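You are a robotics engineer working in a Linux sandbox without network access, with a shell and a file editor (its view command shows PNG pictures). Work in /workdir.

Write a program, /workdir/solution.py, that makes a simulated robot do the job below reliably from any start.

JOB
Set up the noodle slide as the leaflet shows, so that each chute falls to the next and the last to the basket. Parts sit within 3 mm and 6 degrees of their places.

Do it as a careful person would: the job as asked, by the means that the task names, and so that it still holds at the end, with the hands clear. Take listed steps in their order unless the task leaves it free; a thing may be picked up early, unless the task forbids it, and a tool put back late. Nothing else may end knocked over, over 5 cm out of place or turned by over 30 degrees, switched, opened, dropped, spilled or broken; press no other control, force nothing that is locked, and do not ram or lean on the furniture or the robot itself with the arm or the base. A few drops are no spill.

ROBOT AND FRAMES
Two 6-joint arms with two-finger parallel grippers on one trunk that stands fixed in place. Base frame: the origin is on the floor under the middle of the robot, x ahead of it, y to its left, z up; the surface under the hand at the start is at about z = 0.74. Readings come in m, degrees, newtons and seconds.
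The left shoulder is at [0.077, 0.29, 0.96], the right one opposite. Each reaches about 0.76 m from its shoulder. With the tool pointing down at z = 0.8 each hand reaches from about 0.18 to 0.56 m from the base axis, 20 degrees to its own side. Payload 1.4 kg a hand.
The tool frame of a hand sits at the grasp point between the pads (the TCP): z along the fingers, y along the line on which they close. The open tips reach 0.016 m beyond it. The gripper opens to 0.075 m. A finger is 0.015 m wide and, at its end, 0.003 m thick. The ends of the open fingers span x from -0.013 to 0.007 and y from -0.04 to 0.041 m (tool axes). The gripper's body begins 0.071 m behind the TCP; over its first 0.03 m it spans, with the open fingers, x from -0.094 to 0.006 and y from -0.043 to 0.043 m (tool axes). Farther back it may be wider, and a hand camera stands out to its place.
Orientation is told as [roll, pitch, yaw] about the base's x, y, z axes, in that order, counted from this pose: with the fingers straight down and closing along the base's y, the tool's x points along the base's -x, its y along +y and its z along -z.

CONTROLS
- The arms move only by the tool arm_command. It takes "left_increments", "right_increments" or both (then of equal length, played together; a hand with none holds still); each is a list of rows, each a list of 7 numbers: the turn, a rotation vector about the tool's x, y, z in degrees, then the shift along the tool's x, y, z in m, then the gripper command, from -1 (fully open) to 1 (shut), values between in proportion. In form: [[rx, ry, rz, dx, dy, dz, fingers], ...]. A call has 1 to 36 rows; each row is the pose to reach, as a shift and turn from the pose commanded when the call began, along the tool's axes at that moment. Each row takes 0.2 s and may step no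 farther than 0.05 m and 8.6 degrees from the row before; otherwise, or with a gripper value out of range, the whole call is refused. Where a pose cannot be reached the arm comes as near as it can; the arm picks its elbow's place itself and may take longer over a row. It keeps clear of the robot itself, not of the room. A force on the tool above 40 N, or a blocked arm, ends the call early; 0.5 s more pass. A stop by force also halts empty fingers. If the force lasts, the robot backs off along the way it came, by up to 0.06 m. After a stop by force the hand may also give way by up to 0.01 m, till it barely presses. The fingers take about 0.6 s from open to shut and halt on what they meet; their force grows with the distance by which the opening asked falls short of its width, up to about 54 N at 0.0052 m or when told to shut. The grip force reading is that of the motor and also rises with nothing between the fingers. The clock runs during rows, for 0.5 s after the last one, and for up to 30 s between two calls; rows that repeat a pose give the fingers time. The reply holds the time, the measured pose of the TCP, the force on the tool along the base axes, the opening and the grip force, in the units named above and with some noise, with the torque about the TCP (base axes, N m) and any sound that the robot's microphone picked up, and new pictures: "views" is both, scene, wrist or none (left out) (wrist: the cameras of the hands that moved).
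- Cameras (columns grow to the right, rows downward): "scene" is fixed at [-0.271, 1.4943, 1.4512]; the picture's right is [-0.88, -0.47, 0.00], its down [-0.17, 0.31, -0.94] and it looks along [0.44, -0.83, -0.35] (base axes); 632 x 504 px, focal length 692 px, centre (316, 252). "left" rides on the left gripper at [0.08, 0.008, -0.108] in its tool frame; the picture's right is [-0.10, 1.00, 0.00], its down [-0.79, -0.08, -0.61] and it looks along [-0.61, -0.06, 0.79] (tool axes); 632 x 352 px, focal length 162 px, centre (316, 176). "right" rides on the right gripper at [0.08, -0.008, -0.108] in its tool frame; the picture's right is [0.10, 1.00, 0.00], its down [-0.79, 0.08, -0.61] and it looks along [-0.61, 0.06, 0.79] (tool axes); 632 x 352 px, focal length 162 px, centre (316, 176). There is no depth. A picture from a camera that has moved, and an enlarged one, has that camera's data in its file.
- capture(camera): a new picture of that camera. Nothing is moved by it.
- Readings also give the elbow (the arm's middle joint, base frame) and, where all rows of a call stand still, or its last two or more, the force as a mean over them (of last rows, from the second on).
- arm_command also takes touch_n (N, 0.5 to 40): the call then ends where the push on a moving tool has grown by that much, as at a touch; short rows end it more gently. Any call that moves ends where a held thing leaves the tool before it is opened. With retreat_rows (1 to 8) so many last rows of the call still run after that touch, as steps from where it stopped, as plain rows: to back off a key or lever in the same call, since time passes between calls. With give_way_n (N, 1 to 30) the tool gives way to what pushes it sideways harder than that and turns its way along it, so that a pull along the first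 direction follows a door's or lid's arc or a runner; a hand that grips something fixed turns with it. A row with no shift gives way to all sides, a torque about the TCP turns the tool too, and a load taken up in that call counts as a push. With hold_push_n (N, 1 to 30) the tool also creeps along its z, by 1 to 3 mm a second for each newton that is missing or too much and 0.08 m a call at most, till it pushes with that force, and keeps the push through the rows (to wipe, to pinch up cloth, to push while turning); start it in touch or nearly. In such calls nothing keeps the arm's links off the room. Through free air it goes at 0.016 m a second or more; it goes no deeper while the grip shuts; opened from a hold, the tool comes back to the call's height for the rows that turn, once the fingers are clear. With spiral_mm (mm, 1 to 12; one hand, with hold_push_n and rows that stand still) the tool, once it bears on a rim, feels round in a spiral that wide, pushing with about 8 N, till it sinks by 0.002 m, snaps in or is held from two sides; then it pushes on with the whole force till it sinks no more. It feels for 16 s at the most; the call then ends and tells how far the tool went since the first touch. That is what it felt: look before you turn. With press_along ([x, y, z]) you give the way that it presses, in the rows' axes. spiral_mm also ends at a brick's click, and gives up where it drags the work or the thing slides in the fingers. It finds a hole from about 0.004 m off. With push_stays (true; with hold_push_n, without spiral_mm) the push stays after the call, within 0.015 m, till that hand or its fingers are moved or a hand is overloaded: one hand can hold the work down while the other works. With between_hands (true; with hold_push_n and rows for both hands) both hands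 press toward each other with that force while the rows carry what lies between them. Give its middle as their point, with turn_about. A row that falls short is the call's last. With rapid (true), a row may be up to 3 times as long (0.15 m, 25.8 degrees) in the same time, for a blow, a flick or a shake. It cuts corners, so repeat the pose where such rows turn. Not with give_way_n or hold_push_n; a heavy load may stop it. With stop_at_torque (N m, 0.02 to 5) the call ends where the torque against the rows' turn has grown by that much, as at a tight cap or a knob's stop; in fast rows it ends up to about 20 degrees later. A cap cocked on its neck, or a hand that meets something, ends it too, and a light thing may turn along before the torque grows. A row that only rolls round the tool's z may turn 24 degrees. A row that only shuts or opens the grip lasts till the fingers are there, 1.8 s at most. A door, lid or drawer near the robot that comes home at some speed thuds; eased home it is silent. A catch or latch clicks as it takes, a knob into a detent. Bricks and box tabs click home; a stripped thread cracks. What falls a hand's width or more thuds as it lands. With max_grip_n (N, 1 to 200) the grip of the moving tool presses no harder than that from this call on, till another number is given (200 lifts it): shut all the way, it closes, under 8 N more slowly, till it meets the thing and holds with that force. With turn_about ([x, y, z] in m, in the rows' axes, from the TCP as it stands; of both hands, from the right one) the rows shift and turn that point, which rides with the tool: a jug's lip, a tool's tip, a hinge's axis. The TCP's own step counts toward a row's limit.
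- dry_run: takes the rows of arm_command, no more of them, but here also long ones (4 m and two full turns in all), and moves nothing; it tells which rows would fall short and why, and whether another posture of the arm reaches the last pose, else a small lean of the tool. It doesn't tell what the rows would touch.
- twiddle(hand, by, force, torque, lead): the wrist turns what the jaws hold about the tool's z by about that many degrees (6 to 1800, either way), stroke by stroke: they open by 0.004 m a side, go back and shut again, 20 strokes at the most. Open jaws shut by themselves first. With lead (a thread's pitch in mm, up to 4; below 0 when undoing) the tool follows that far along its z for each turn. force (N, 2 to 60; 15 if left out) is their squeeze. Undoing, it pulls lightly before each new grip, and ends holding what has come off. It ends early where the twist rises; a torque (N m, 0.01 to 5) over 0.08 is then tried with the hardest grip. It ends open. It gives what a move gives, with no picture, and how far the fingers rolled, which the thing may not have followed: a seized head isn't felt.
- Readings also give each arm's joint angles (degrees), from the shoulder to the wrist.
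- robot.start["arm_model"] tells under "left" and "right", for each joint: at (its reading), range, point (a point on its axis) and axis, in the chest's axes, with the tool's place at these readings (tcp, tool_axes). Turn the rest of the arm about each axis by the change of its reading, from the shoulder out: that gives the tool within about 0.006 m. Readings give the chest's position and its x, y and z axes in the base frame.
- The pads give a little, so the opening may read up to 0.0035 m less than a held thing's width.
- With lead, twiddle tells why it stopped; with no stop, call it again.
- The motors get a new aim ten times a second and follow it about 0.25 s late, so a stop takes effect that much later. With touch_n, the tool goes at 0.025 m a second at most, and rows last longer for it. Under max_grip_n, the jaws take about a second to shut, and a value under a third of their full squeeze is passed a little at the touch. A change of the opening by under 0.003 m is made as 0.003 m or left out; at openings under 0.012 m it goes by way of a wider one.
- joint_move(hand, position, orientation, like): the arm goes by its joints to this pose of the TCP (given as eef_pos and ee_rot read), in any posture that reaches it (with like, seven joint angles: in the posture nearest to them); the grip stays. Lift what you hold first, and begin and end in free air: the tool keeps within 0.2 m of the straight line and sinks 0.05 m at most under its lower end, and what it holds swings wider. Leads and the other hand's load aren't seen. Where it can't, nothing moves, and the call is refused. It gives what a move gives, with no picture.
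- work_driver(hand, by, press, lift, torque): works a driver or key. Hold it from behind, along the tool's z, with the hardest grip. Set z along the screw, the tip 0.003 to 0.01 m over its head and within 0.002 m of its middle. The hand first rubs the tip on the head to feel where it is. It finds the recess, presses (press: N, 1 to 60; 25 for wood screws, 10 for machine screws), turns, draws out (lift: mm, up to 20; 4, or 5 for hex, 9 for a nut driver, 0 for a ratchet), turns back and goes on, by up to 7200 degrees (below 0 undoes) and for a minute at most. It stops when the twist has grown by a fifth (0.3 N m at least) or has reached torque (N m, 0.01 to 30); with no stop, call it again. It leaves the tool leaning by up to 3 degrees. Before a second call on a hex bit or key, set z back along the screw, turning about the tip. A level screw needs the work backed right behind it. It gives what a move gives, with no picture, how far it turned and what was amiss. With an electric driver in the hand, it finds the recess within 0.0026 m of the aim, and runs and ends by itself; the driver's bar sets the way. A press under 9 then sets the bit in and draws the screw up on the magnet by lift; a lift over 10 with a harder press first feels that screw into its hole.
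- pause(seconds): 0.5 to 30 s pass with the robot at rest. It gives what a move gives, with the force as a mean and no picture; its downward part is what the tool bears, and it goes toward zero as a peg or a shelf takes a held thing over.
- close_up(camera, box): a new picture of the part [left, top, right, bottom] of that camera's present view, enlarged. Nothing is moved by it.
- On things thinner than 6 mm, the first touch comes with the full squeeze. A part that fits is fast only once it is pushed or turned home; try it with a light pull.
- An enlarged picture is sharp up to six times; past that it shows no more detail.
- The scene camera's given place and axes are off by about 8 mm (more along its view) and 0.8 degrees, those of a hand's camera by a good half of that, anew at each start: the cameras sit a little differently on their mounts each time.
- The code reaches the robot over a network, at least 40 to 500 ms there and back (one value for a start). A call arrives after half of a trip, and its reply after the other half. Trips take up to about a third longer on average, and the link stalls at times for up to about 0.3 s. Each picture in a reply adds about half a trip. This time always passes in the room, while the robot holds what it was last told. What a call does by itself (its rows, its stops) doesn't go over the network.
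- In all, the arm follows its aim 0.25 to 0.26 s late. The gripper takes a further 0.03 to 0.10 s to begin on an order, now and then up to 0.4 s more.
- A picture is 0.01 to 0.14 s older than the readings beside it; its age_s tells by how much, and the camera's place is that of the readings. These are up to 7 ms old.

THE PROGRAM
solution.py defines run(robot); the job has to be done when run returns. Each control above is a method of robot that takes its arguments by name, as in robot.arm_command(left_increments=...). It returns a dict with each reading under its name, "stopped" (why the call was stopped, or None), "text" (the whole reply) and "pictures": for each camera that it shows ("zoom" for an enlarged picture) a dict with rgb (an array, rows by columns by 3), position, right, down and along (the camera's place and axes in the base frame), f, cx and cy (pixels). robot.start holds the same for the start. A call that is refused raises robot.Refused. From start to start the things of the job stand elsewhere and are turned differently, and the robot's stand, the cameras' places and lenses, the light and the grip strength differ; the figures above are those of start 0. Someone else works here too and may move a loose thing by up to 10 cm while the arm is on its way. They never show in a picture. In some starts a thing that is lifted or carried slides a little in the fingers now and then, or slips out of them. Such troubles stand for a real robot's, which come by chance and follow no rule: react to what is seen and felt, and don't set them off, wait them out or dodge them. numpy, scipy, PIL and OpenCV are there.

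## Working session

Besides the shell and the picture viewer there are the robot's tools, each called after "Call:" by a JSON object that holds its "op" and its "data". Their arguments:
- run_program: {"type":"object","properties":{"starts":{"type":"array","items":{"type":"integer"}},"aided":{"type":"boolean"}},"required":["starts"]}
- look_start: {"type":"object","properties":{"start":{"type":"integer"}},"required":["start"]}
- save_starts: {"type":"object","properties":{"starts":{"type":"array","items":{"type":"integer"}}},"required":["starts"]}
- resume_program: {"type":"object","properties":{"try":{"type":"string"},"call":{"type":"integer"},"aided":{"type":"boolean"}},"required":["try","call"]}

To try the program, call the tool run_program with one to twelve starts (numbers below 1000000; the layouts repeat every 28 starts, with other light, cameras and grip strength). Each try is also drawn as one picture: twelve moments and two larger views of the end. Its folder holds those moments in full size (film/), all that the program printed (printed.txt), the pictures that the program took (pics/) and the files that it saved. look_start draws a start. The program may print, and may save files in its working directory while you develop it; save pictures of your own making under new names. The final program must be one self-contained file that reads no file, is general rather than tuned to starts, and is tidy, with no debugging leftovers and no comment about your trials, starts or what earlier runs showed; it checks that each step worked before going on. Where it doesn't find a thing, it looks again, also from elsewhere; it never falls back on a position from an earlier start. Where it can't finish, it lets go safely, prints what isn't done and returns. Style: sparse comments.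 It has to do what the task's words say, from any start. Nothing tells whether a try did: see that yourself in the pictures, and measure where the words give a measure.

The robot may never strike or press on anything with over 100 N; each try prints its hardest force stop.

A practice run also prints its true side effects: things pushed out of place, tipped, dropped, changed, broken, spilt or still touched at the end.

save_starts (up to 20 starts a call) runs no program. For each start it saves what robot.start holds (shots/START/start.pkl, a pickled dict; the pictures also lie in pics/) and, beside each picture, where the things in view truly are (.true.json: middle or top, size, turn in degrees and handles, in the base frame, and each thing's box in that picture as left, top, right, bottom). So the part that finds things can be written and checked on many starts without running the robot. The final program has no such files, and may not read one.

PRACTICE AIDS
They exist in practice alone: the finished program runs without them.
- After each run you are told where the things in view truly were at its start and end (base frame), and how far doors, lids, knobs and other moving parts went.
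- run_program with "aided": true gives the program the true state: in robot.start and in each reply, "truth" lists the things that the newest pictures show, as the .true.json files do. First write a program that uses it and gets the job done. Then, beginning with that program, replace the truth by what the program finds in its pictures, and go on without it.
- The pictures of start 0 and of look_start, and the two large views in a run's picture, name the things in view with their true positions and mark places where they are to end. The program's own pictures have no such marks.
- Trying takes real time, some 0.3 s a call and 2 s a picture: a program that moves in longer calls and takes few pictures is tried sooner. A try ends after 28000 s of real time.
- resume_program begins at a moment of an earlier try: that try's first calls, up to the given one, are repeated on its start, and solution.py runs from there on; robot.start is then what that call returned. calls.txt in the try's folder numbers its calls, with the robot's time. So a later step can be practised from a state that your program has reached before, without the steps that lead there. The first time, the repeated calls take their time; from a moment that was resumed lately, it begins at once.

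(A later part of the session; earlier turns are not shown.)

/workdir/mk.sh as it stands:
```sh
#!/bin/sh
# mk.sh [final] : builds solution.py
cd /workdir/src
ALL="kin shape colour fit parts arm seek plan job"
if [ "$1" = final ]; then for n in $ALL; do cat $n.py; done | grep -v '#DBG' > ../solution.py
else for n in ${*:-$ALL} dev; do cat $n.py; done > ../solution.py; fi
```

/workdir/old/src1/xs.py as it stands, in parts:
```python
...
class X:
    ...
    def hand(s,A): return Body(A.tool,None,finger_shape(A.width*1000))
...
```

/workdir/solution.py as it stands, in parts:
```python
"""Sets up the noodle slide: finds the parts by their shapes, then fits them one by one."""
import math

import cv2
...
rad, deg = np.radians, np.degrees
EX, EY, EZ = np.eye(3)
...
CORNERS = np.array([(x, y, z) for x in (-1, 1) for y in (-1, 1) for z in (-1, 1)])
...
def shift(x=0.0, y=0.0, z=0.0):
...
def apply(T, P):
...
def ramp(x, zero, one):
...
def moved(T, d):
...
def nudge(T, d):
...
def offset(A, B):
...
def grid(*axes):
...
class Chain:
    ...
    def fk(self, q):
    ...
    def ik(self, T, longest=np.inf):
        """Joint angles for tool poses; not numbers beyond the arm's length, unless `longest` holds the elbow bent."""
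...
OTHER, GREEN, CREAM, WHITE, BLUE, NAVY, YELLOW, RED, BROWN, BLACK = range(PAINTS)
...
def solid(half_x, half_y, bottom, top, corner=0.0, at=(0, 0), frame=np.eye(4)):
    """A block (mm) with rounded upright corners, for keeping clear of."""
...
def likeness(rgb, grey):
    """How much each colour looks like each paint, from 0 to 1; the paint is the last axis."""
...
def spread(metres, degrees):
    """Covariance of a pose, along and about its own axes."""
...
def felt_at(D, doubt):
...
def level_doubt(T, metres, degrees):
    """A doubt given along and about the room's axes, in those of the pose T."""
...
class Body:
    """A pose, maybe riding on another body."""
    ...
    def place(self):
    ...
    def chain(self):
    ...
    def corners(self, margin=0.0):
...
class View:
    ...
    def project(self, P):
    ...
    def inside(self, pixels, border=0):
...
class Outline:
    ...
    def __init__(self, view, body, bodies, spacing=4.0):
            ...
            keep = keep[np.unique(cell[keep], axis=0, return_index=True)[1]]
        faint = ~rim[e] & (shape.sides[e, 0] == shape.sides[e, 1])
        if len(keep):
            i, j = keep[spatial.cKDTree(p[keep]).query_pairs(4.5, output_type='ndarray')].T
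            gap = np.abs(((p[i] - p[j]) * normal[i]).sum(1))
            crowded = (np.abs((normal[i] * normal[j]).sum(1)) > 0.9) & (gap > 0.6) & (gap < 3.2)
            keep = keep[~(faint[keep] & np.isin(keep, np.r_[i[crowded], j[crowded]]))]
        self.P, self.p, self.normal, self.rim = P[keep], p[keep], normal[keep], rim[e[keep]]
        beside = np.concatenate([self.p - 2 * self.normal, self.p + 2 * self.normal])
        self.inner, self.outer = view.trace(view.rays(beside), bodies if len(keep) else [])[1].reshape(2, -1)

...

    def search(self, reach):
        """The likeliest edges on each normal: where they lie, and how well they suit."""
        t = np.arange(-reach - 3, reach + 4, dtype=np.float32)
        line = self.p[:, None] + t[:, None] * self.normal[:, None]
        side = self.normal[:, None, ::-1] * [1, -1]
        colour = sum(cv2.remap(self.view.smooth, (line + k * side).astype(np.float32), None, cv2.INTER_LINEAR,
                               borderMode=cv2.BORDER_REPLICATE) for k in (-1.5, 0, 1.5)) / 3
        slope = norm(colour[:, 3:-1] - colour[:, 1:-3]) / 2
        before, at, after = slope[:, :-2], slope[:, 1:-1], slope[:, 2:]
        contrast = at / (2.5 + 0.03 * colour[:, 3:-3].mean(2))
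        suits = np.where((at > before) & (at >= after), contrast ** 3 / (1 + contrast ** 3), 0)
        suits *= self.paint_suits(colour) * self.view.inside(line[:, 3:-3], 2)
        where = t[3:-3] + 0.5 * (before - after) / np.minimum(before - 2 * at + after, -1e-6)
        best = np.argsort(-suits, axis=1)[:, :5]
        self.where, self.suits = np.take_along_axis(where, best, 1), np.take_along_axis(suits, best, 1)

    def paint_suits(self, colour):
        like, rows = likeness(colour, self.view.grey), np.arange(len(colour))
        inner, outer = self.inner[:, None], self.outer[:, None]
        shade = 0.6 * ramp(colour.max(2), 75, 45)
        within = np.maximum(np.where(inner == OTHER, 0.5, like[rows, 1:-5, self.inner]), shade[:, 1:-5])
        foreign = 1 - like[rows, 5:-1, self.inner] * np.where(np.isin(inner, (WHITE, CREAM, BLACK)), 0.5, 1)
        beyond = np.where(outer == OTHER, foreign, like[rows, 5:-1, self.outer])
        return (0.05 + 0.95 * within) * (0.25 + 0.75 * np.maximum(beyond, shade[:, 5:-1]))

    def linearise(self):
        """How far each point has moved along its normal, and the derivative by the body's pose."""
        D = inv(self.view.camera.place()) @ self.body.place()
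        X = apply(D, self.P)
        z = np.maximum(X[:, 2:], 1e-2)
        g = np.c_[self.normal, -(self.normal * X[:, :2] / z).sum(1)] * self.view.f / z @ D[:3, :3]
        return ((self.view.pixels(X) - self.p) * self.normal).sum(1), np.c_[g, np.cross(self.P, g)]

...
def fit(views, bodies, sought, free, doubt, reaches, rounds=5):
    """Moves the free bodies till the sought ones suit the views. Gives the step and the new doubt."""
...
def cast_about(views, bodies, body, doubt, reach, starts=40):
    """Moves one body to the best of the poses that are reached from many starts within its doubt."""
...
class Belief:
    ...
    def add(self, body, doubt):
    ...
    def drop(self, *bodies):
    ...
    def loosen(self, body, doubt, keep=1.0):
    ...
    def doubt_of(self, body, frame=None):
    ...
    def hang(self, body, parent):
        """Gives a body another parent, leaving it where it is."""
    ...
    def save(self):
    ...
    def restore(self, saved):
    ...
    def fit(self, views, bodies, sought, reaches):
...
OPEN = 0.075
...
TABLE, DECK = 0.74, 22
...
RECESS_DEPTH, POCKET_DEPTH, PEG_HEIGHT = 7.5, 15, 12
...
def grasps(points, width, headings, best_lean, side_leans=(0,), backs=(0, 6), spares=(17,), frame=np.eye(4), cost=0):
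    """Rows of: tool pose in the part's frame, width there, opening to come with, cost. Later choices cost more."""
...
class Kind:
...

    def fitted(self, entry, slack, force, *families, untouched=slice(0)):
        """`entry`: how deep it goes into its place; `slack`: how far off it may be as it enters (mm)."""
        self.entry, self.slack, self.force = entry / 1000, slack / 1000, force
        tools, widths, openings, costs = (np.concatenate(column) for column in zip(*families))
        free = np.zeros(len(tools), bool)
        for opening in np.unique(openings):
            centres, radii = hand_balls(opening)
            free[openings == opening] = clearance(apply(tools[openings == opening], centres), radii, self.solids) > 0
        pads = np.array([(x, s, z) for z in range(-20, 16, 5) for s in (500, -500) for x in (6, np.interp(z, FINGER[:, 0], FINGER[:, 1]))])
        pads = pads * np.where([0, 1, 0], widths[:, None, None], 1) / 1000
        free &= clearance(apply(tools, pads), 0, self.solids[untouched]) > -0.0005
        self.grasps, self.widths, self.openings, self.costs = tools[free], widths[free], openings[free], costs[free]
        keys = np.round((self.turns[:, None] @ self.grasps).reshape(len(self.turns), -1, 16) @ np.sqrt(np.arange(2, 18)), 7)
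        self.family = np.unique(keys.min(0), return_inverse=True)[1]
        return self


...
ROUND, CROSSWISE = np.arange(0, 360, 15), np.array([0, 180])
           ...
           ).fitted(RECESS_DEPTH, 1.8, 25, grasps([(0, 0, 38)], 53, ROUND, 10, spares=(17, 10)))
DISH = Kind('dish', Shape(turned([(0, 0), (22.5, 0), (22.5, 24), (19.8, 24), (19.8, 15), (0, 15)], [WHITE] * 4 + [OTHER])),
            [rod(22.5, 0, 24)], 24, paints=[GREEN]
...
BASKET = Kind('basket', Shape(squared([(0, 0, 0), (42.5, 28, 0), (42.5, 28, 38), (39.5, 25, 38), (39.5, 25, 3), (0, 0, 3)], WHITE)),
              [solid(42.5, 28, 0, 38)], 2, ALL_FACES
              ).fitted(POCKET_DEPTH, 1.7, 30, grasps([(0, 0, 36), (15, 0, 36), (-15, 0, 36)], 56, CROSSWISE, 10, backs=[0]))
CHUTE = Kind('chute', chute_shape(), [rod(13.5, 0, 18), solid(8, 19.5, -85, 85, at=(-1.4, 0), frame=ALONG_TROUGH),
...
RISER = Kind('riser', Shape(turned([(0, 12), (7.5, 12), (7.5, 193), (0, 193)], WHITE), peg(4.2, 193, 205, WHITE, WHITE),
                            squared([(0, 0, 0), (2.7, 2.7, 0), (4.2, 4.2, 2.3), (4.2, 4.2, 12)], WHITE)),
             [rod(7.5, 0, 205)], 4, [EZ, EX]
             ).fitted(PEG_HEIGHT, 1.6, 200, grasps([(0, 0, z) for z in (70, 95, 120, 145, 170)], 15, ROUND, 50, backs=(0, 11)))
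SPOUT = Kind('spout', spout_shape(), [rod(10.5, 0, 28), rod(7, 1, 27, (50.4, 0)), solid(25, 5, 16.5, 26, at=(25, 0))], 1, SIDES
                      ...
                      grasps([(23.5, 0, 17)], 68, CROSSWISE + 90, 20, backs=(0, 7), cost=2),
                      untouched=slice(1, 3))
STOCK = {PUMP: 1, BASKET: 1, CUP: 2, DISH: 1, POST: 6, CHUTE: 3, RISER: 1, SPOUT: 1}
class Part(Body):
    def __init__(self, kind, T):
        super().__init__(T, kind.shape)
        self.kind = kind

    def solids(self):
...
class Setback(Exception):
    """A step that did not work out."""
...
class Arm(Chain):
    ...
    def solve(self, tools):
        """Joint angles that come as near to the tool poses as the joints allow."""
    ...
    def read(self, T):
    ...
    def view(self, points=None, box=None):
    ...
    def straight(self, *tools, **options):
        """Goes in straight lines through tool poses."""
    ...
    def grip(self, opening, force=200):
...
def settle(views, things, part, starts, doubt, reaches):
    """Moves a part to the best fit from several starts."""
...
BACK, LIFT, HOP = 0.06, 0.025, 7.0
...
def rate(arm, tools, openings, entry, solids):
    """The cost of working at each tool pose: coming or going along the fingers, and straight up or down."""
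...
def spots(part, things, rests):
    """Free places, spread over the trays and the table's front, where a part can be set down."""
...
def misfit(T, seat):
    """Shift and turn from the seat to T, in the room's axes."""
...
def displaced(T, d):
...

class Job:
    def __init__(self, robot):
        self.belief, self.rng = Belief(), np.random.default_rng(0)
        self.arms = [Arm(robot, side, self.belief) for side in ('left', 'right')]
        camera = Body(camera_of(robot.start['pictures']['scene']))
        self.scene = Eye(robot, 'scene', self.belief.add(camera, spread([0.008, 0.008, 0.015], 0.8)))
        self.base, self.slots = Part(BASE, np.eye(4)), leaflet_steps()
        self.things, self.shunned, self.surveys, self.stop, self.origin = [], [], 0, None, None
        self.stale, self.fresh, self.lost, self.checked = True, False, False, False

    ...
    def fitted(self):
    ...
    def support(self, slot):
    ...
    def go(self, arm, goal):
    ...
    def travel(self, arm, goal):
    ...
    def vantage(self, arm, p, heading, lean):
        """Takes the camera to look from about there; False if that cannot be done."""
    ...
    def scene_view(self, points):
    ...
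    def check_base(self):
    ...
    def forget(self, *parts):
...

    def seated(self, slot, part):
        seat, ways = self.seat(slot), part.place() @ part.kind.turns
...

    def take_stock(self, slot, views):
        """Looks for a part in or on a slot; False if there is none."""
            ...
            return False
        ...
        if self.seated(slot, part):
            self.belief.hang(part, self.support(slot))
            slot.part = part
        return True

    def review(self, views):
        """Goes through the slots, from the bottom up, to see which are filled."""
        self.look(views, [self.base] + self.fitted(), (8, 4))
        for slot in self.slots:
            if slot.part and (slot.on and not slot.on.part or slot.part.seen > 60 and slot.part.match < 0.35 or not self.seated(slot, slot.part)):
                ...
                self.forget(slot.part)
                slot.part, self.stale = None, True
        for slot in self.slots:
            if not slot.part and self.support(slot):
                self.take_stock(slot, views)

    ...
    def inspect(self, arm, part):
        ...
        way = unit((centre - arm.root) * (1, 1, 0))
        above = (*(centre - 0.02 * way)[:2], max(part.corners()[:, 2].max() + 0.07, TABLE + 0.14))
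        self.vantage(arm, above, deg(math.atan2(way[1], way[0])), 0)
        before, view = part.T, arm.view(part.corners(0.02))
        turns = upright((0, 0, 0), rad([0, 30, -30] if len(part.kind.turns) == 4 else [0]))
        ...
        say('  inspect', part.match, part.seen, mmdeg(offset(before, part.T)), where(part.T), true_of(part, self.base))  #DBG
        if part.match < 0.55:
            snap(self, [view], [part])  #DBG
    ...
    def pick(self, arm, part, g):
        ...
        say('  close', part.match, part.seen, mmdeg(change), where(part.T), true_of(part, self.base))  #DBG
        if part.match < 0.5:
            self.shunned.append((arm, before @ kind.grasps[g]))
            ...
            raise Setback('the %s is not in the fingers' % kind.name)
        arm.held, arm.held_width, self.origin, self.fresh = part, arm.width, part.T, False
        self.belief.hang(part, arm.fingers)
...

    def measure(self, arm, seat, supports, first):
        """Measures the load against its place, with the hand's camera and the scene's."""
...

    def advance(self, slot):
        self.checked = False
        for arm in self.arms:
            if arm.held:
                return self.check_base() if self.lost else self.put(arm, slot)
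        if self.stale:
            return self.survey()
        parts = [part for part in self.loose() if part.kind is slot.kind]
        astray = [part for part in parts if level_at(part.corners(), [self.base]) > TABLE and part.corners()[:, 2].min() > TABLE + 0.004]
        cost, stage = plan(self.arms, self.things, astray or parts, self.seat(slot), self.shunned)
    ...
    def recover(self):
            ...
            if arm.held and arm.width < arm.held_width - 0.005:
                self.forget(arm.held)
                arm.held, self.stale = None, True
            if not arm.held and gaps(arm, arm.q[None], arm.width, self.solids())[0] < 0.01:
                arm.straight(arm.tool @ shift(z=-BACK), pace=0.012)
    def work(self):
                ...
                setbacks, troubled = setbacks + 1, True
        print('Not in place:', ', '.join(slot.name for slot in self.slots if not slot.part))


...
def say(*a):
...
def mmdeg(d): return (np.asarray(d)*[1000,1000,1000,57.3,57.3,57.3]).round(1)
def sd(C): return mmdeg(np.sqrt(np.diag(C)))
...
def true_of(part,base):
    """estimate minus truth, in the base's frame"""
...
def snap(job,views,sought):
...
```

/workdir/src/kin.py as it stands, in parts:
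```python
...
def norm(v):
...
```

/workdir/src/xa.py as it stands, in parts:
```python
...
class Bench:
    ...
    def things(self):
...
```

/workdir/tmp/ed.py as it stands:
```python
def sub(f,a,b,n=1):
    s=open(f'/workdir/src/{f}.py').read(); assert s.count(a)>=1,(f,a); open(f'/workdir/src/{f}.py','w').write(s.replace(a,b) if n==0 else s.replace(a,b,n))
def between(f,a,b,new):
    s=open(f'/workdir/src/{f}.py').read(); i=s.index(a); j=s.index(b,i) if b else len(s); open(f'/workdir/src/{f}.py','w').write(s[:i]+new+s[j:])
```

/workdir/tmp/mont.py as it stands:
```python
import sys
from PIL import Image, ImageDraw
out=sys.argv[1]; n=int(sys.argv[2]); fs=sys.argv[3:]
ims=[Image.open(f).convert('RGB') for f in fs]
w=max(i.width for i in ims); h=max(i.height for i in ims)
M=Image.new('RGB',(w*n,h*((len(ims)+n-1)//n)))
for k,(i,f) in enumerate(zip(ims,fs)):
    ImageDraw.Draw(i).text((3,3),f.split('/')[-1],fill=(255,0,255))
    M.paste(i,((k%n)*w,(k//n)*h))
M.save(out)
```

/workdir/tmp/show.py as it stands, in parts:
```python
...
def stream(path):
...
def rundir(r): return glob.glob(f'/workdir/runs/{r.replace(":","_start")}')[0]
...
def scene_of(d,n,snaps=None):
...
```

View /workdir/tmp/a.png

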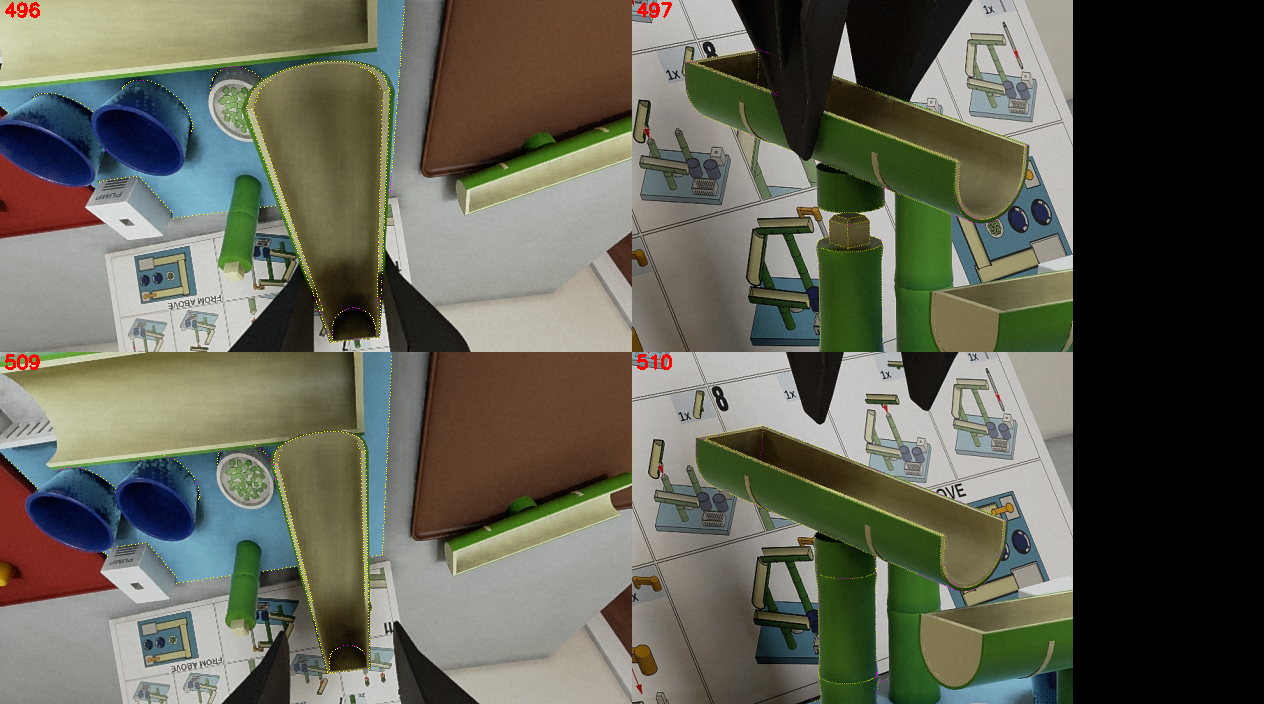

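```bash
cd /workdir; ./lg 019:9 212 236 'PICK|gripped|put|in hand|measured|step|creep|pressed|SETB|seated|stock'; echo; ./lg 019:5 236 261 'PICK|gripped|put|in hand|measured|rehe|step|creep|pressed|SETB|seated|stock'
```

```text
212 put dish slot 0.95
216 in hand 0.87 0.07 [0. 0. -0.1 0.1 -0.2 0.]
216 measured 0.87/470 0.95/875 [-0. 0. 0. 0.1 -0.5 0.2] [0.1 0.1 0.1 0.2 0.2 1.] ERR(-0 -0 1 y-1 t1/1)
221 in hand 0.53 2.71 [2.1 0.2 -5.1 -0.7 -7.1 0.1]
221 measured 0.50/386 0.95/486 [1.8 0.1 -4.7 -0.6 -6.9 -0.] [0.1 0.1 0.1 0.2 0.3 1.1] ERR(-0 -1 -5 y-1 t7/0)
226 creep 9.5 [-0.2 0.2 9. 0.3 -0. 0.4] [-2.8 1.6 -0.2]
227 step 6.5 [-0.9 0.4 5.8 0.4 0.1 0.4] [-7.2 2.5 0.3]
228 step 3.5 [-1.3 -0.7 4.9 0. 0.3 0.3] [2.5 -0.6 5.5]
229 step 0.5 [-1.4 -0.8 4. -0.1 0.3 0.3] [-3.7 1. 7.7]
231 in hand 0.39 5.9 [1.8 0.2 -3.1 -0.1 -18.8 -0.2]
231 measured 0.36/310 0.96/444 [1.8 0.2 -3. -0.1 -18.4 -0.2] [0.2 0.2 0.2 0.3 0.4 1.4] ERR(-1 -4 -8 y-1 t19/6)
231 pressed [-4.1 -9.2 2.2 -18. 5.3 0.3]
235 stock dish 0.89 353
235 seated? dish [-3. -1.3 4.5 -4.2 11.1 -0.5] 0.88 360 ERR(-1 0 1 y-2 t12/12)
235 SETBACK the dish is not seated
235 PICK 4 dish left 0.63 (503 102 759 y-92 t12) lean 19.54 45.0 False

238 in hand 0.83 0.1 [-0. 0. -0. -0.1 -0.2 0.1]
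238 measured 0.86/495 0.92/824 [0. 0. -0.1 0. -0.3 0.2] [0.1 0.1 0.1 0.2 0.1 1.] ERR(-0 -1 1 y-4 t1/1)
239 rehearse 17.5 [-1.2 -1.1 19.2 -0.3 0.1 -0.3] False [1. 0. 1.2]
240 rehearse 12.5 [0.7 -0.2 14.4 -0.1 0.1 -0.3] False [-0.8 0.3 1.3]
242 in hand 0.49 2.56 [0.1 0. -2. 0.6 -7.4 0.]
242 measured 0.46/363 0.93/441 [0.5 0.1 -2.6 -0.1 -7. -0.2] [0.2 0.1 0.1 0.2 0.2 1.1] ERR(-1 -2 -2 y-4 t7/1)
243 rehearse 12.5 [-0.2 1.8 13.4 4.4 -2. 0.] False [-3.4 1.5 0.]
244 rehearse 12.5 [1.9 2.5 12.6 2. -1.3 1.] False [-0.9 -0.8 0.6]
245 rehearse 12.5 [0.6 0.6 11.8 0.5 -0.4 0.1] False [-1. -0.1 1.7]
246 rehearse 12.5 [0.8 -0.1 14.1 0.2 -0.2 0.1] True [-0.9 -0.8 1.2]
247 creep 9.5 [0.7 -0.4 10. 0.2 -0.1 0.2] [-1. -0.2 0.9]
248 creep 6.5 [1.2 -0.2 8.9 0.2 -0.2 0.1] [0.1 0.5 1.3]
249 rehearse 12.5 [-1.9 1.1 9.2 0.3 0.1 0.1] False [2. -0.9 0.2]
250 rehearse 12.5 [1.1 -0.2 13.2 -0.1 0.1 0.2] False [-3.3 1.7 0.5]
251 rehearse 12.5 [-0.7 0.5 11.9 -0.1 0.2 0.1] True [0.7 -1.4 0.4]
252 creep 9.5 [-0.9 0.7 9.9 -0.1 0.1 0.2] [0.8 -0.9 -0.2]
253 creep 6.5 [-0.8 0.1 7.1 -0.1 0.2 0.1] [-5.4 2.1 -0.6]
254 step 3.5 [-0.5 0.4 4.5 -0.2 0. 0.2] [0.8 -1.3 0.7]
255 step 0.5 [-0.1 0.3 3.1 -0.2 0. 0.2] [0.6 -1.1 4.2]
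256 step -2.5 [-0.5 -0. 1.6 -0.3 -0. 0.1] [3.4 -1.7 9.9]
260 stock dish 0.74 295
260 seated? dish [0.7 -0.6 5.8 3.6 -3. -1.7] 0.75 307 ERR(-1 -2 2 y-7 t5/11)
260 SETBACK the dish is not seated
260 PICK 4 dish left 0.14 (492 80 760 y-90 t5) lean 4.7 45.0 False
```

```bash
cd /workdir/tmp; python show.py 019:9 214 220; cp a.png b.png; python show.py 019:5 236 241; python mont.py a.png 1 b.png a.png
```

```text
(no output)
```

View /workdir/tmp/a.png

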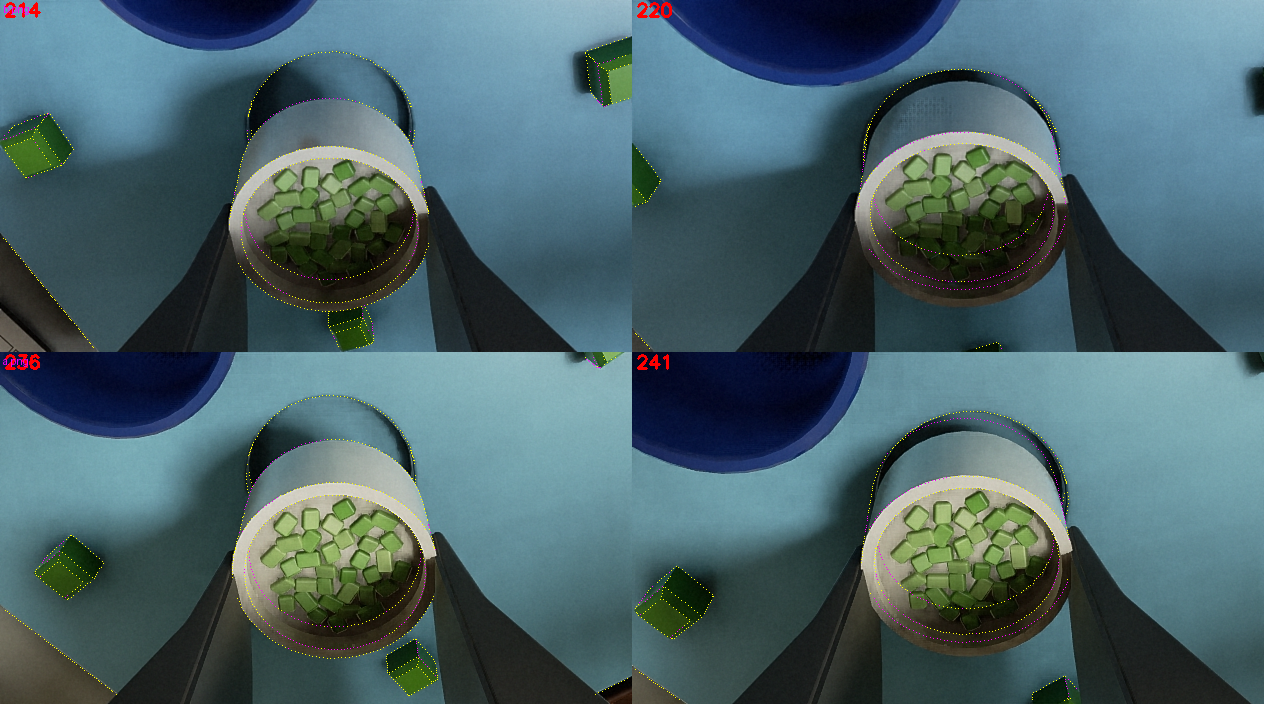

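```bash
cd /workdir; N=30 W=220 ./lg 019:1 60 165 'find (b|red|leaf)|PICK|aim|inspect|close|SETB'; cd tmp; python - <<'E'
from show import *
d=rundir('019:1'); print([ (s[0]) for s in stream(d+'/snaps.pkl') if 100<s[0]<135])
E
```

```text
93 aim 1 basket left 0.62 (552 568 746 y89 t1) lean 37.92 56.0 False
96 inspect 0.99 274 [3.6 1.3 1.8 0.3 -0.6 0.] (551 572 748 y89 t1) ERR(-3 5 3 y1 t1/0)
97 PICK 1 basket left 0.63 (551 572 748 y89 t1) lean 38.55 56.0 False
99 close 0.17 223 [1.6 -1.1 0.5 -0.1 0.1 -0.5] (552 573 748 y89 t1) ERR(-56 23 3 y-4 t1/0)
99 SETBACK the basket is not seen clearly
99 aim 1 basket left 5.98 (551 572 748 y89 t1) lean 8.58 56.0 False
101 inspect 0.21 267 [-2.4 -0.8 0.1 -0.8 0.4 3.2] (551 569 748 y93 t1) ERR(-56 19 3 y0 t1/0)
101 SETBACK the basket is not where it was
131 find red tray 0.85(516 -212 740 y-0 t0)* 0.43(516 -250 740 y-0 t0)
131 find brown tray 0.74(534 464 740 y-1 t0)* 0.56(490 465 741 y-1 t0)
131 find leaflet 0.98(696 58 744 y-0 t2)*
131 find basket 0.95(606 551 745 y93 t1)* 0.48(451 -459 740 y122 t1)
131 SETBACK no basket within reach
161 find red tray 0.87(516 -212 740 y-0 t0)* 0.44(516 -256 740 y0 t1)
161 find brown tray 0.77(534 464 740 y-1 t0)* 0.54(492 465 740 y-1 t0)
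161 find leaflet 0.98(696 58 744 y-0 t2)*
161 find basket 0.93(606 551 745 y93 t1)* 0.40(443 -460 741 y44 t3)
161 SETBACK no basket within reach
[101, 104, 106, 108, 110, 112, 114, 116, 119, 121, 123, 125, 127, 129, 106, 108, 110, 112, 114, 116, 119, 121, 123, 125, 127, 129, 131, 134]
```

```bash
cd /workdir; ./lg 019:5 288 306 'PICK|gripped|put|in hand|measured|rehe|step|creep|pressed|SETB|seated|stock|reach|close|width|NOTE'; echo; for s in 0 4 5 9 13; do grep -h rehearse runs/019_start$s/log.txt; done | python3 -c "
import sys,re,numpy as np
R=[[float(x) for x in re.findall(r'-?\d+\.?\d*',l.split('rehearse')[1])[:7]] for l in sys.stdin]; R=np.array(R)
first=np.isin(R[:,0],[17.5,22,25,13]); d=R[:,1:]-np.c_[0*R[:,:2],R[:,0],0*R[:,:3]]
for k in first,~first: print(k.sum(), np.percentile(np.hypot(*d[k,:2].T),[25,50,75,95,100]).round(1), np.percentile(d[k,2],[0,5,50,95,100]).round(1), np.percentile(np.linalg.norm(d[k,3:],axis=1),[50,95,100]).round(1))
"
```

```text
288 step -2.5 [0.6 -0.2 -1.9 -0.1 0.1 0.1] [0.1 -0.5 0.2]
292 stock dish 0.79 248
292 seated? dish [1.1 1.7 5. 6. -3.1 -0.7] 0.82 242 ERR(-0 -1 1 y6 t7/12)
292 SETBACK the dish is not seated
292 PICK 4 dish left 0.15 (492 82 760 y-89 t7) lean 6.8 45.0 False
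294 close 0.69 202 [-0.6 0.8 -0.5 -0.2 0. 0.2] (493 82 759 y-89 t7) ERR(1 0 1 y6 t7/12)
296 reach [-0.1 0.6 -1.2 -0.4 0.2 -0.2] [-0.2 1.1 0.8 -0.2 0.1 0.2]
297 width 43.9 45.0
298 gripped 0.42 [-0.8 -1.1 0.8 -3.3 -1.3 -0.6] [0.3 0.2 0.4 0.4 0.4 1.6]
299 put dish slot 3.06
303 in hand 0.88 1.86 [-1.7 0.4 -0.4 4. 6.7 -0.2]
303 measured 0.90/465 0.97/744 [-1.5 0.6 -1. 4.9 6.4 -0.1] [0.1 0.1 0.1 0.2 0.2 1.2] ERR(0 -0 0 y7 t8/8)
304 rehearse 17.5 [14.7 -11.4 15.3 -2.5 -3.9 0.1] False [-6.5 4. -0.8]
305 SETBACK stopped in row 11 (left hand): the force on the tool passed its limit at 40 N (the readings are from after the stop); the commanded pose i
305 put dish slot 0.8

61 [ 1.4  2.4  2.9  7.6 18.6] [-3.7 -3.1  1.3  3.3  3.3] [0.7 1.1 4.6]
262 [0.6 0.9 1.3 2.  4.6] [-3.6 -1.9 -0.1  2.4  3.7] [0.2 0.6 9.7]
```

```bash
cd /workdir/tmp; cat > e1.py <<'E'
from ed import *
# --- glossy flanks
between('fit',"    def search(self, reach):","    def linearise(self):",'''    def search(self, reach):
        """The likeliest edges on each normal: where they lie, and how well they suit."""
        t = np.arange(-reach - 3 - self.sheen, reach + 4, dtype=np.float32)
        line = self.p[:, None] + t[:, None] * self.normal[:, None]
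        side = self.normal[:, None, ::-1] * [1, -1]
        colour = sum(cv2.remap(self.view.smooth, (line + k * side).astype(np.float32), None, cv2.INTER_LINEAR,
                               borderMode=cv2.BORDER_REPLICATE) for k in (-1.5, 0, 1.5)) / 3
        painted = self.paint_suits(colour)
        t, line, colour = t[self.sheen:], line[:, self.sheen:], colour[:, self.sheen:]
        slope = norm(colour[:, 3:-1] - colour[:, 1:-3]) / 2
        before, at, after = slope[:, :-2], slope[:, 1:-1], slope[:, 2:]
        contrast = at / (2.5 + 0.03 * colour[:, 3:-3].mean(2))
        suits = np.where((at > before) & (at >= after), contrast ** 3 / (1 + contrast ** 3), 0)
        suits *= painted * self.view.inside(line[:, 3:-3], 2)
        where = t[3:-3] + 0.5 * (before - after) / np.minimum(before - 2 * at + after, -1e-6)
        best = np.argsort(-suits, axis=1)[:, :max(5, reach // 4)]
        self.where, self.suits = np.take_along_axis(where, best, 1), np.take_along_axis(suits, best, 1)

    def paint_suits(self, colour):
        like, rows = likeness(colour, self.view.grey), np.arange(len(colour))
        inner, outer, k = self.inner[:, None], self.outer[:, None], self.sheen
        own, shade = like[rows, :, self.inner], 0.6 * ramp(colour.max(2), 75, 45)
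        within = np.where(inner == OTHER, 0.5, np.maximum(own[:, k + 1:-5], 0.6 * own[:, 1:-5 - k] * self.rim[:, None]))
        foreign = 1 - own[:, k + 5:-1] * np.where(np.isin(inner, (WHITE, CREAM, BLACK)), 0.5, 1)
        beyond = np.where(outer == OTHER, foreign, like[rows, k + 5:-1, self.outer])
        return (0.05 + 0.95 * np.maximum(within, shade[:, k + 1:-5])) * (0.25 + 0.75 * np.maximum(beyond, shade[:, k + 5:-1]))

''')
sub('fit',"""        beside = np.concatenate([self.p - 2""","""        self.sheen = int(0.002 * view.f / max(D[2, 3], 0.1))  # so far in, a glossy flank mirrors its surroundings
        beside = np.concatenate([self.p - 2""")
# --- parts
sub('parts',"[WHITE] * 4 + [OTHER])","[OTHER] * 2 + [WHITE] * 2 + [OTHER])")
sub('parts',"def fitted(self, entry, slack, force, *families, untouched=slice(0)):","def fitted(self, entry, slack, force, *families, untouched=slice(0), walls=None, wobble=0.15):")
sub('parts',"""        self.entry, self.slack, self.force = entry / 1000, slack / 1000, force
""","""        self.entry, self.slack, self.force, self.pegged = entry / 1000, slack / 1000, force, entry == PEG_HEIGHT
        self.play = np.r_[[0.0002 if self.pegged else self.slack] * 2, 0.0001, rad([wobble, wobble, 2.5])]
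""")
sub('parts',"radii, self.solids) > 0","radii, walls or self.solids) > 0")
sub('parts',"""56, CROSSWISE, 10, backs=[0]))""","""56, CROSSWISE, 10, backs=[0]),
                       grasps([(41, 0, 28), (-41, 0, 28)], 3, CROSSWISE + 90, 10, backs=[0], cost=4),
                       grasps([(0, 26.5, 28), (0, -26.5, 28)], 3, CROSSWISE, 10, backs=[0], cost=4),
                       walls=[solid(42.5, 28, 0, 3)] + [wall for s in (1, -1) for wall in (
                           solid(1.5, 28, 0, 38, at=(41 * s, 0)), solid(42.5, 1.5, 0, 38, at=(0, 26.5 * s)))])""")
sub('parts',"15, ROUND, 50, backs=(0, 11)))","15, ROUND, 50, backs=(0, 11)), wobble=2)")
sub('parts',"untouched=slice(1, 3))","untouched=slice(1, 3), wobble=2)")
sub('parts',"""        self.kind = kind
""","""        self.kind, self.home = kind, None
""")
# --- job
sub('job',"class Job:\n",'''class Descent:
    """Takes the load straight down to its seat, a function that tells where that is by what is known now."""
    ERRORS = grid(*[np.linspace(-0.003, 0.003, 13)] * 2, [0])

    def __init__(self, arm, seat, entry, slack):
        self.arm, self.seat, self.entry, self.slack = arm, seat, entry, slack
        self.bias, self.aim, self.height, self.runs = np.zeros(6), np.zeros(3), 0.0, 0
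        self.odds = np.exp(-0.5 * (norm(self.ERRORS) / 0.0009) ** 2)

    def miss(self):
        return misfit(self.arm.held.place(), moved(self.seat(), self.aim))

    def aligned(self, leave):
        return norm(self.miss()[:2]) < leave * self.slack and norm(self.miss()[3:]) < leave * rad(3)

    def move(self, *heights, rest=4):
        tools = [displaced(moved(self.seat(), self.aim + h * EZ), self.bias) @ inv(self.arm.held.T) for h in heights]
        if norm(offset(self.arm.fk(self.arm.solve(tools[-1])) @ self.arm.hand.T @ self.arm.fingers.T, tools[-1])[:3]) > 0.003:
            raise Setback('the place is out of reach')
        self.height = heights[-1]
        self.arm.straight(*tools, pace=0.006, rest=rest)

    def line_up(self, look):
        """Ends just above the rim. The joints stick, so each correction takes a fresh run-up."""
        for n in range(24):
            height, leave = self.entry + (0.0045 if self.runs else 0.01), 0.35 + 0.02 * n
            self.move(height + 0.014, height)
            self.runs += 1
            say('  rehearse', 1000 * height, mmdeg(self.miss()), self.aligned(leave), self.arm.force)  #DBG
            if look and self.runs > 1 and self.aligned(leave + 0.3):
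                look = look()
            error = self.miss() - np.r_[height * EZ, 0, 0, 0]
            if norm(error[:3]) > 0.012:
                raise Setback('the hand does not come to the place')
            if self.runs > 1 and self.aligned(leave) and self.miss()[2] > self.entry + 0.0005:
                while self.aligned(leave + 0.15) and self.miss()[2] > self.entry + 0.002 and self.height > self.entry - 0.004:
                    self.move(self.height - 0.003, rest=3)
                    say('  creep', 1000 * self.height, mmdeg(self.miss()), self.arm.force)  #DBG
                if self.aligned(leave + 0.15):
                    return
            self.bias -= error * max(1 / self.runs, 0.35, min(norm(error[:2]) / 0.004, 0.8))

    def press(self, push):
        """Goes down till home or held up; False if the load has come down on the rim."""
        lag, entered = self.miss()[2] - self.height, self.miss()[:3] * (EX + EY) + self.aim
        while self.miss()[2] > 0.0005 and self.miss()[2] - self.height < lag + push:
            lag = min(lag, self.miss()[2] - self.height)
            self.move(self.height - 0.003, rest=2)
            say('  step', 1000 * self.height, mmdeg(self.miss()), self.arm.force)  #DBG
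            if self.miss()[2] > self.entry - 0.003 and norm(self.miss()[:2]) > self.slack + 0.001:
                break
        if self.miss()[2] < self.entry - 0.004:
            return True
        say('  BLOCKED', 1000 * entered[:2])  #DBG
        self.odds *= 1 - 0.85 * self.chance(entered)
        self.aim = self.ERRORS[(self.chance(self.ERRORS[:, None]) @ self.odds).argmax()]
        return False

    def chance(self, d):
        """Of going in when this far off, for each error that the measurement may have."""
        return ramp(norm(d + self.ERRORS), 1.4 * self.slack, 0.3 * self.slack)


class Job:
''')
sub('job',"self.stale, self.fresh, self.lost, self.checked = True, False, False, False","self.stale, self.fresh, self.lost, self.checked, self.tries = True, False, False, False, 0")
between('job',"    def seated(self, slot, part):","    def take_stock(",'''    def lose(self, arm):
        self.forget(arm.held)
        arm.held, self.stale = None, True

    def seated(self, slot, part):
        """Whether the part has gone home; if so, it is from now on taken to ride on its support."""
        homes = self.seat(slot) @ part.kind.turns
        home = homes[norm(offset(homes, part.place())[:, 3:]).argmin()]
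        d = offset(home, part.place())
        say('  seated?', slot.name, mmdeg(d), part.match, part.seen, true_of(part, self.base))  #DBG
        if norm(d[:2]) > 0.005 or d[2] > 0.0028 or norm(d[3:5]) > rad(4.5) or abs(d[5]) > rad(8) and not part.kind.round:
            return False
        self.belief.hang(part, self.support(slot))
        part.home = inv(part.parent.place()) @ home
        return True

    def rest(self, *parts):
        """Parts that have gone home keep within the play of their places."""
        for part in parts:
            part.T = nudge(part.home, np.clip(offset(part.home, part.T), -part.kind.play, part.kind.play))
            self.belief.add(part, np.diag(0.6 * part.kind.play) ** 2)

''')
sub('job',"""            self.belief.hang(part, self.support(slot))
            slot.part = part
""","""            self.rest(part)
            slot.part = part
""")
sub('job',"""        self.look(views, [self.base] + self.fitted(), (8, 4))
""","""        for part in self.fitted():
            self.belief.loosen(part, spread([0.0005, 0.0005, 0.001], 1))
        self.look(views, [self.base] + self.fitted(), (10, 6, 3))
""")
sub('job',"""                slot.part, self.stale = None, True
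        for slot in self.slots:
""","""                slot.part, self.stale = None, True
        self.rest(*self.fitted())
        for slot in self.slots:
""")
between('job',"        above = (*(centre","        before, view = part.T",'''        above = np.r_[centre[:2], max(part.corners()[:, 2].max() + 0.07, TABLE + 0.14)]
        if not any(self.vantage(arm, above - back * way + rise * EZ, deg(math.atan2(way[1], way[0])), 0)
                   for back, rise in ((0.02, 0), (0.08, 0), (0.05, 0.1), (0.15, 0.05), (0.22, 0.1))):
            self.stale = True
            raise Setback('the %s cannot be looked at' % part.kind.name)
''')
sub('job',"        if part.match < 0.55:","        if part.match < 0.5:")
sub('job',"arm.held, arm.held_width, self.origin, self.fresh = part, arm.width, part.T, False","arm.held, arm.held_width, self.origin, self.fresh, self.tries = part, arm.width, part.T, False, 0")
between('job',"    def measure(self","    def advance(",'''    def check_hold(self, arm, view):
        """Finds the load anew if it has slid in the fingers."""
        part, tries = arm.held, []
        before, pixels = part.T, view.project(part.corners())
        slide = level_doubt(part.place(), [0.001, 0.001, 0.003], 0) + felt_at(part.T, spread([0.002, 0.0003, 0.002], [1, 5, 1]))
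        for reach in 0, 24, 70:
            if reach:
                cast_about([view], self.things, part, slide * (reach / 35) ** 2, reach)
            fit([view], self.things, [part], [part], slide / 4, (8, 4) if reach else (4, 3))
            slid = norm(view.project(part.corners()) - pixels).mean() / view.f * 0.13 > 0.001
            tries.append((part.detail - 0.05 * (reach > 0), part.match, slid, part.T))
            part.T = before
        _, match, slid, after = max(tries, key=lambda t: t[0])
        say('  in hand', [round(t[0], 2) for t in tries], match, 'SLID' * int(slid), mmdeg(offset(inv(before), inv(after))))  #DBG
        if match < 0.3:
            snap(self, [view], [part])  #DBG
            if arm.width < 0.004:
                self.lose(arm)
            raise Setback('the %s is not to be seen in the fingers' % part.kind.name)
        part.T = after if slid else before
        self.belief.loosen(part, slide * (1 if slid else 0.01))

    def measure(self, arm, seat, supports, first=False):
        """Measures the load against its place, with the hand's camera and the scene's."""
        part = arm.held
        points = np.r_[part.corners(0.006), apply(seat, CORNERS * 0.025)]
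        views = [arm.view(points), self.scene_view(points)] + ([arm.view(self.base.corners(0.01))] if first else [])
        self.belief.loosen(self.base, spread([0.0003, 0.0003, 0], [0, 0, 0.1]))
        self.check_hold(arm, views[0])
        saved = self.belief.save()
        self.look(views, [part] + supports, (24, 10, 5, 3) if first else (10, 5, 3))
        say('  measured', *['%.2f/%d' % (b.match, b.seen) for b in [part] + supports], sd(self.belief.doubt_of(part, supports[0])), true_of(part, self.base))  #DBG
        if any(body.seen > 100 and body.match < 0.4 for body in supports):
            self.belief.restore(saved)
            self.stale = self.lost = True
            raise Setback('the place of the %s is not where it was' % part.kind.name)

    def shaken(self, arm, supports):
        self.belief.loosen(arm.hand, spread(0.001, 0.3))
        self.belief.loosen(self.base, spread([0.001, 0.001, 0], [0, 0, 0.3]))
        self.rest(*supports[:-1])

    def insert(self, arm, seat, supports):
        kind = arm.held.kind
        descent = Descent(arm, seat, kind.entry, kind.slack)
        self.measure(arm, seat(), supports, first=True)
        for _ in range(4):
            descent.line_up(lambda: self.measure(arm, seat(), supports))
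            if descent.press(0.006 if kind.pegged else 0.004):
                return
            descent.move(kind.entry + 0.015)
            self.shaken(arm, supports)
        raise Setback('the %s does not go in' % kind.name)

    def set_down(self, arm, spot):
        descent = Descent(arm, spot, 0.0045, 0.01)
        self.check_hold(arm, arm.view(arm.held.corners(0.006)))
        descent.line_up(None)
        descent.press(0.003)

    def put(self, arm, slot, aside=False):
        """Takes the load to its slot or its planned stop; failing that, to any free place."""
        part, kind = arm.held, arm.held.kind
        solids, openings = self.solids(part), np.minimum(arm.held_width + np.array([0.019, 0.011]), OPEN)
        lay_flat = apply(self.origin, part.shape.points)[:, 2].min() < TABLE + 0.008 and kind is not RISER
        choices = [lambda: [self.stop], lambda: [self.origin] * int(lay_flat),
                   lambda: spots(part, self.things, kind.rests[:kind is not RISER]), lambda: spots(part, self.things, kind.rests[1:])]
        for stops in (choice() for choice in choices[aside:]):
            if stops:
                seats = np.array([self.seat(slot) if stop is None else stop for stop in stops])[:, None] @ kind.turns
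                tools = (seats @ inv(part.T)).reshape(-1, 4, 4)
                costs = np.array([rate(arm, tools, np.full(len(tools), o), kind.entry, solids) for o in openings]) + [[0], [2]]
                costs += 0.3 * norm(np.nan_to_num(arm.ik(tools))[:, 4:])
                if np.isfinite(costs.min()):
                    break
        else:
            raise Setback('nowhere to put the %s' % kind.name)
        o, n, k = np.unravel_index(costs.argmin(), (2,) + seats.shape[:2])
        stop = stops[n]
        say('put', slot.name, 'slot' if stop is None else where(stop), costs.min())  #DBG

        def seat():
            return (self.seat(slot) if stop is None else stop) @ kind.turns[k]

        self.go(arm, arm.solve(moved(seat(), (kind.entry + LIFT) * EZ) @ inv(part.T)))
        if stop is None:
            self.insert(arm, seat, self.support(slot).chain())
        else:
            self.set_down(arm, seat)
        left_at = part.place()
        arm.grip(openings[o])
        arm.held = None
        self.belief.drop(part)
        part.parent, part.T = None, left_at if stop is None else seat()
        arm.straight(arm.tool @ shift(z=-BACK), pace=0.012)
        if stop is None:
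            self.confirm(arm, slot, part)

    def confirm(self, arm, slot, part):
        points, supports = part.corners(0.02), self.support(slot).chain()
        views = [arm.view(points), self.scene_view(points)]
        self.shaken(arm, supports)
        self.look(views, supports, (16, 8, 4))
        self.forget(part)
        if not self.take_stock(slot, views):
            self.things.append(part)
            self.stale = True
        self.shunned = []
        if not slot.part:
            raise Setback('the %s is not seated' % part.kind.name)

''')
sub('job',"""            if arm.held:
                return self.check_base() if self.lost else self.put(arm, slot)
""","""            if arm.held:
                self.tries += 1
                if self.lost and self.tries < 3:
                    return self.check_base()
                return self.put(arm, slot, aside=self.lost or self.tries > (8 if slot.kind is RISER else 3))
""")
sub('job',"""                self.forget(arm.held)
                arm.held, self.stale = None, True
            if not arm.held and""","""                self.lose(arm)
            if not arm.held and""")
sub('job',"""        print('Not in place:', ', '.join(slot.name for slot in self.slots if not slot.part))
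""","""        self.let_go(slot)
        print('Not in place:', ', '.join(slot.name for slot in self.slots if not slot.part))

    def let_go(self, slot):
        for arm in sorted(self.arms, key=lambda arm: not arm.held) * 3:
            with contextlib.suppress(Setback):
                self.recover()
                if arm.held:
                    self.put(arm, slot, aside=True)
                self.travel(arm, arm.parking)
""")
sub('kin',"import math\n","import contextlib\nimport math\n")
E
python e1.py; cd ..; ./mk.sh; time python -c "
import solution as s
print({k.name:len(k.grasps) for k in s.STOCK}, (s.BASKET.widths<.01).sum())"
```

```text
{'pump': 1584, 'basket': 260, 'cup': 3168, 'dish': 792, 'post': 6336, 'chute': 2087, 'riser': 6672, 'spout': 3630} 68
real	0m1.829s
user	0m1.672s
sys	0m0.325s
```

```bash
cd /workdir/tmp; cat > e2.py <<'E'
from ed import *
between('job',"    def press(self, push):","    def chance(",'''    def press(self, push):
        """Goes down till home or held up."""
        lag, self.entered = self.miss()[2] - self.height, self.miss()[:3] * (EX + EY) + self.aim
        while self.miss()[2] > 0.0005 and self.miss()[2] - self.height < lag + push:
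            lag = min(lag, self.miss()[2] - self.height)
            self.move(self.height - 0.003, rest=2)
            say('  step', 1000 * self.height, mmdeg(self.miss()), self.arm.force)  #DBG
            if self.miss()[2] > self.entry - 0.003 and norm(self.miss()[:2]) > self.slack + 0.001:
                break

    def back_off(self):
        """After coming down on the rim: aims at where the opening is now likeliest to be."""
        say('  BLOCKED', 1000 * self.entered[:2])  #DBG
        self.move(self.entry + 0.015)
        self.odds *= 1 - 0.85 * self.chance(self.entered)
        self.aim = self.ERRORS[(self.chance(self.ERRORS[:, None]) @ self.odds).argmax()]

''')
sub('job',"self.bias, self.aim, self.height, self.runs = np.zeros(6), np.zeros(3), 0.0, 0","self.bias, self.aim, self.entered, self.height, self.runs = np.zeros(6), np.zeros(3), np.zeros(3), 0.0, 0")
sub('job',"""            if descent.press(0.006 if kind.pegged else 0.004):
                return
            descent.move(kind.entry + 0.015)
""","""            descent.press(0.006 if kind.pegged else 0.004)
            if 0.002 < descent.miss()[2] < kind.entry - 0.002:
                self.shaken(arm, supports)
                self.measure(arm, seat(), supports)
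                say('  pressed', mmdeg(descent.miss()))  #DBG
            if descent.miss()[2] < kind.entry - 0.004:
                return
            descent.back_off()
""")
sub('job',"""                look = look()
""","""                look()
                look = None
""")
E
python e2.py; cd ..; ./mk.sh; cd tmp; cat > q.py <<'E'
from show import *
import types,time
g={}; exec(open('/workdir/solution.py').read(),g); g['DEV'].update(replay=True,logname='/dev/stdout')
for r,ns in ('019:0',[236,268]),('019:4',[330,362]),('019:13',[214]),('019:5',[330,527]),('019:1',[101]):
    d=rundir(r); sn=stream(d+'/snaps.pkl')
    for n in ns:
        v,th,so=scene_of(d,n,sn); p=so[0]; T=p.T
        out=[]
        for dx in 0,0.03,-0.045,0.08:
            p.T=moved(T,[dx,dx/2,0]); settle=g['settle']
            settle([v],th,p,[p.T],level_doubt(T,[.005,.005,.0012],[1,1,6]),(40,20,8,4)); out.append('%.2f/%.0f'%(p.match,1000*norm((p.T-T)[:3,3])))
        print(r,n,out)
for r,a,b in ('019:9',214,220),('019:9',214,230),('019:5',236,241):
    d=rundir(r); sn=stream(d+'/snaps.pkl')
    v0,th0,so0=scene_of(d,a,sn); v,th,so=scene_of(d,b,sn); p=so[0]
    hand=Body(v.screen[1].T); p.parent=hand; T0=inv(v0.screen[1].T)@so0[0].T
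    job=types.SimpleNamespace(things=th,belief=types.SimpleNamespace(loosen=lambda *a:0)); arm=types.SimpleNamespace(held=p,width=.04)
    for e in [0]*6,[0,0,.004,0,0,0],[.003,0,.003,0,.1,0],[0,0,0,0,-.2,0]:
        p.T=nudge(np.eye(4),np.array(e,float))@T0; t=time.time(); g['Job'].check_hold(job,arm,v); print('   left',g['mmdeg'](offset(inv(T0),inv(p.T))),round(time.time()-t,1))
E
python q.py 2>&1 | cut -c1-150
```

```text
[0 p0 1s]   in hand [np.float64(0.08), np.float64(0.04), np.float64(0.08)] 0.08 SLID [ 0.1  0.2 -0.3 -0.1 -0.3 -0.2]
019:0 236 ['0.73/0', '0.07/31', '0.00/49', '0.87/81']
019:0 268 ['0.70/2', '0.03/27', '0.00/48', '0.96/80']
019:4 330 ['0.68/0', '0.07/33', '0.00/47', '0.67/94']
019:4 362 ['0.68/0', '0.09/33', '0.00/48', '0.65/94']
019:13 214 ['0.73/0', '0.17/25', '0.00/48', '0.00/90']
019:5 330 ['0.70/2', '0.05/30', '0.00/49', '0.00/86']
019:5 527 ['0.77/0', '0.10/26', '0.00/42', '0.07/93']
019:1 101 ['0.21/1', '0.31/43', '0.09/52', '0.22/92']
Traceback (most recent call last):
  File "/workdir/tmp/q.py", line 19, in <module>
    p.T=nudge(np.eye(4),np.array(e,float))@T0; t=time.time(); g['Job'].check_hold(job,arm,v); print('   left',g['mmdeg'](offset(inv(T0),inv(p.T))),rou
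                                                              ~~~~~~~~~~~~~~~~~~~^^^^^^^^^^^
  File "<string>", line 1670, in check_hold
Setback: the base is not to be seen in the fingers
```

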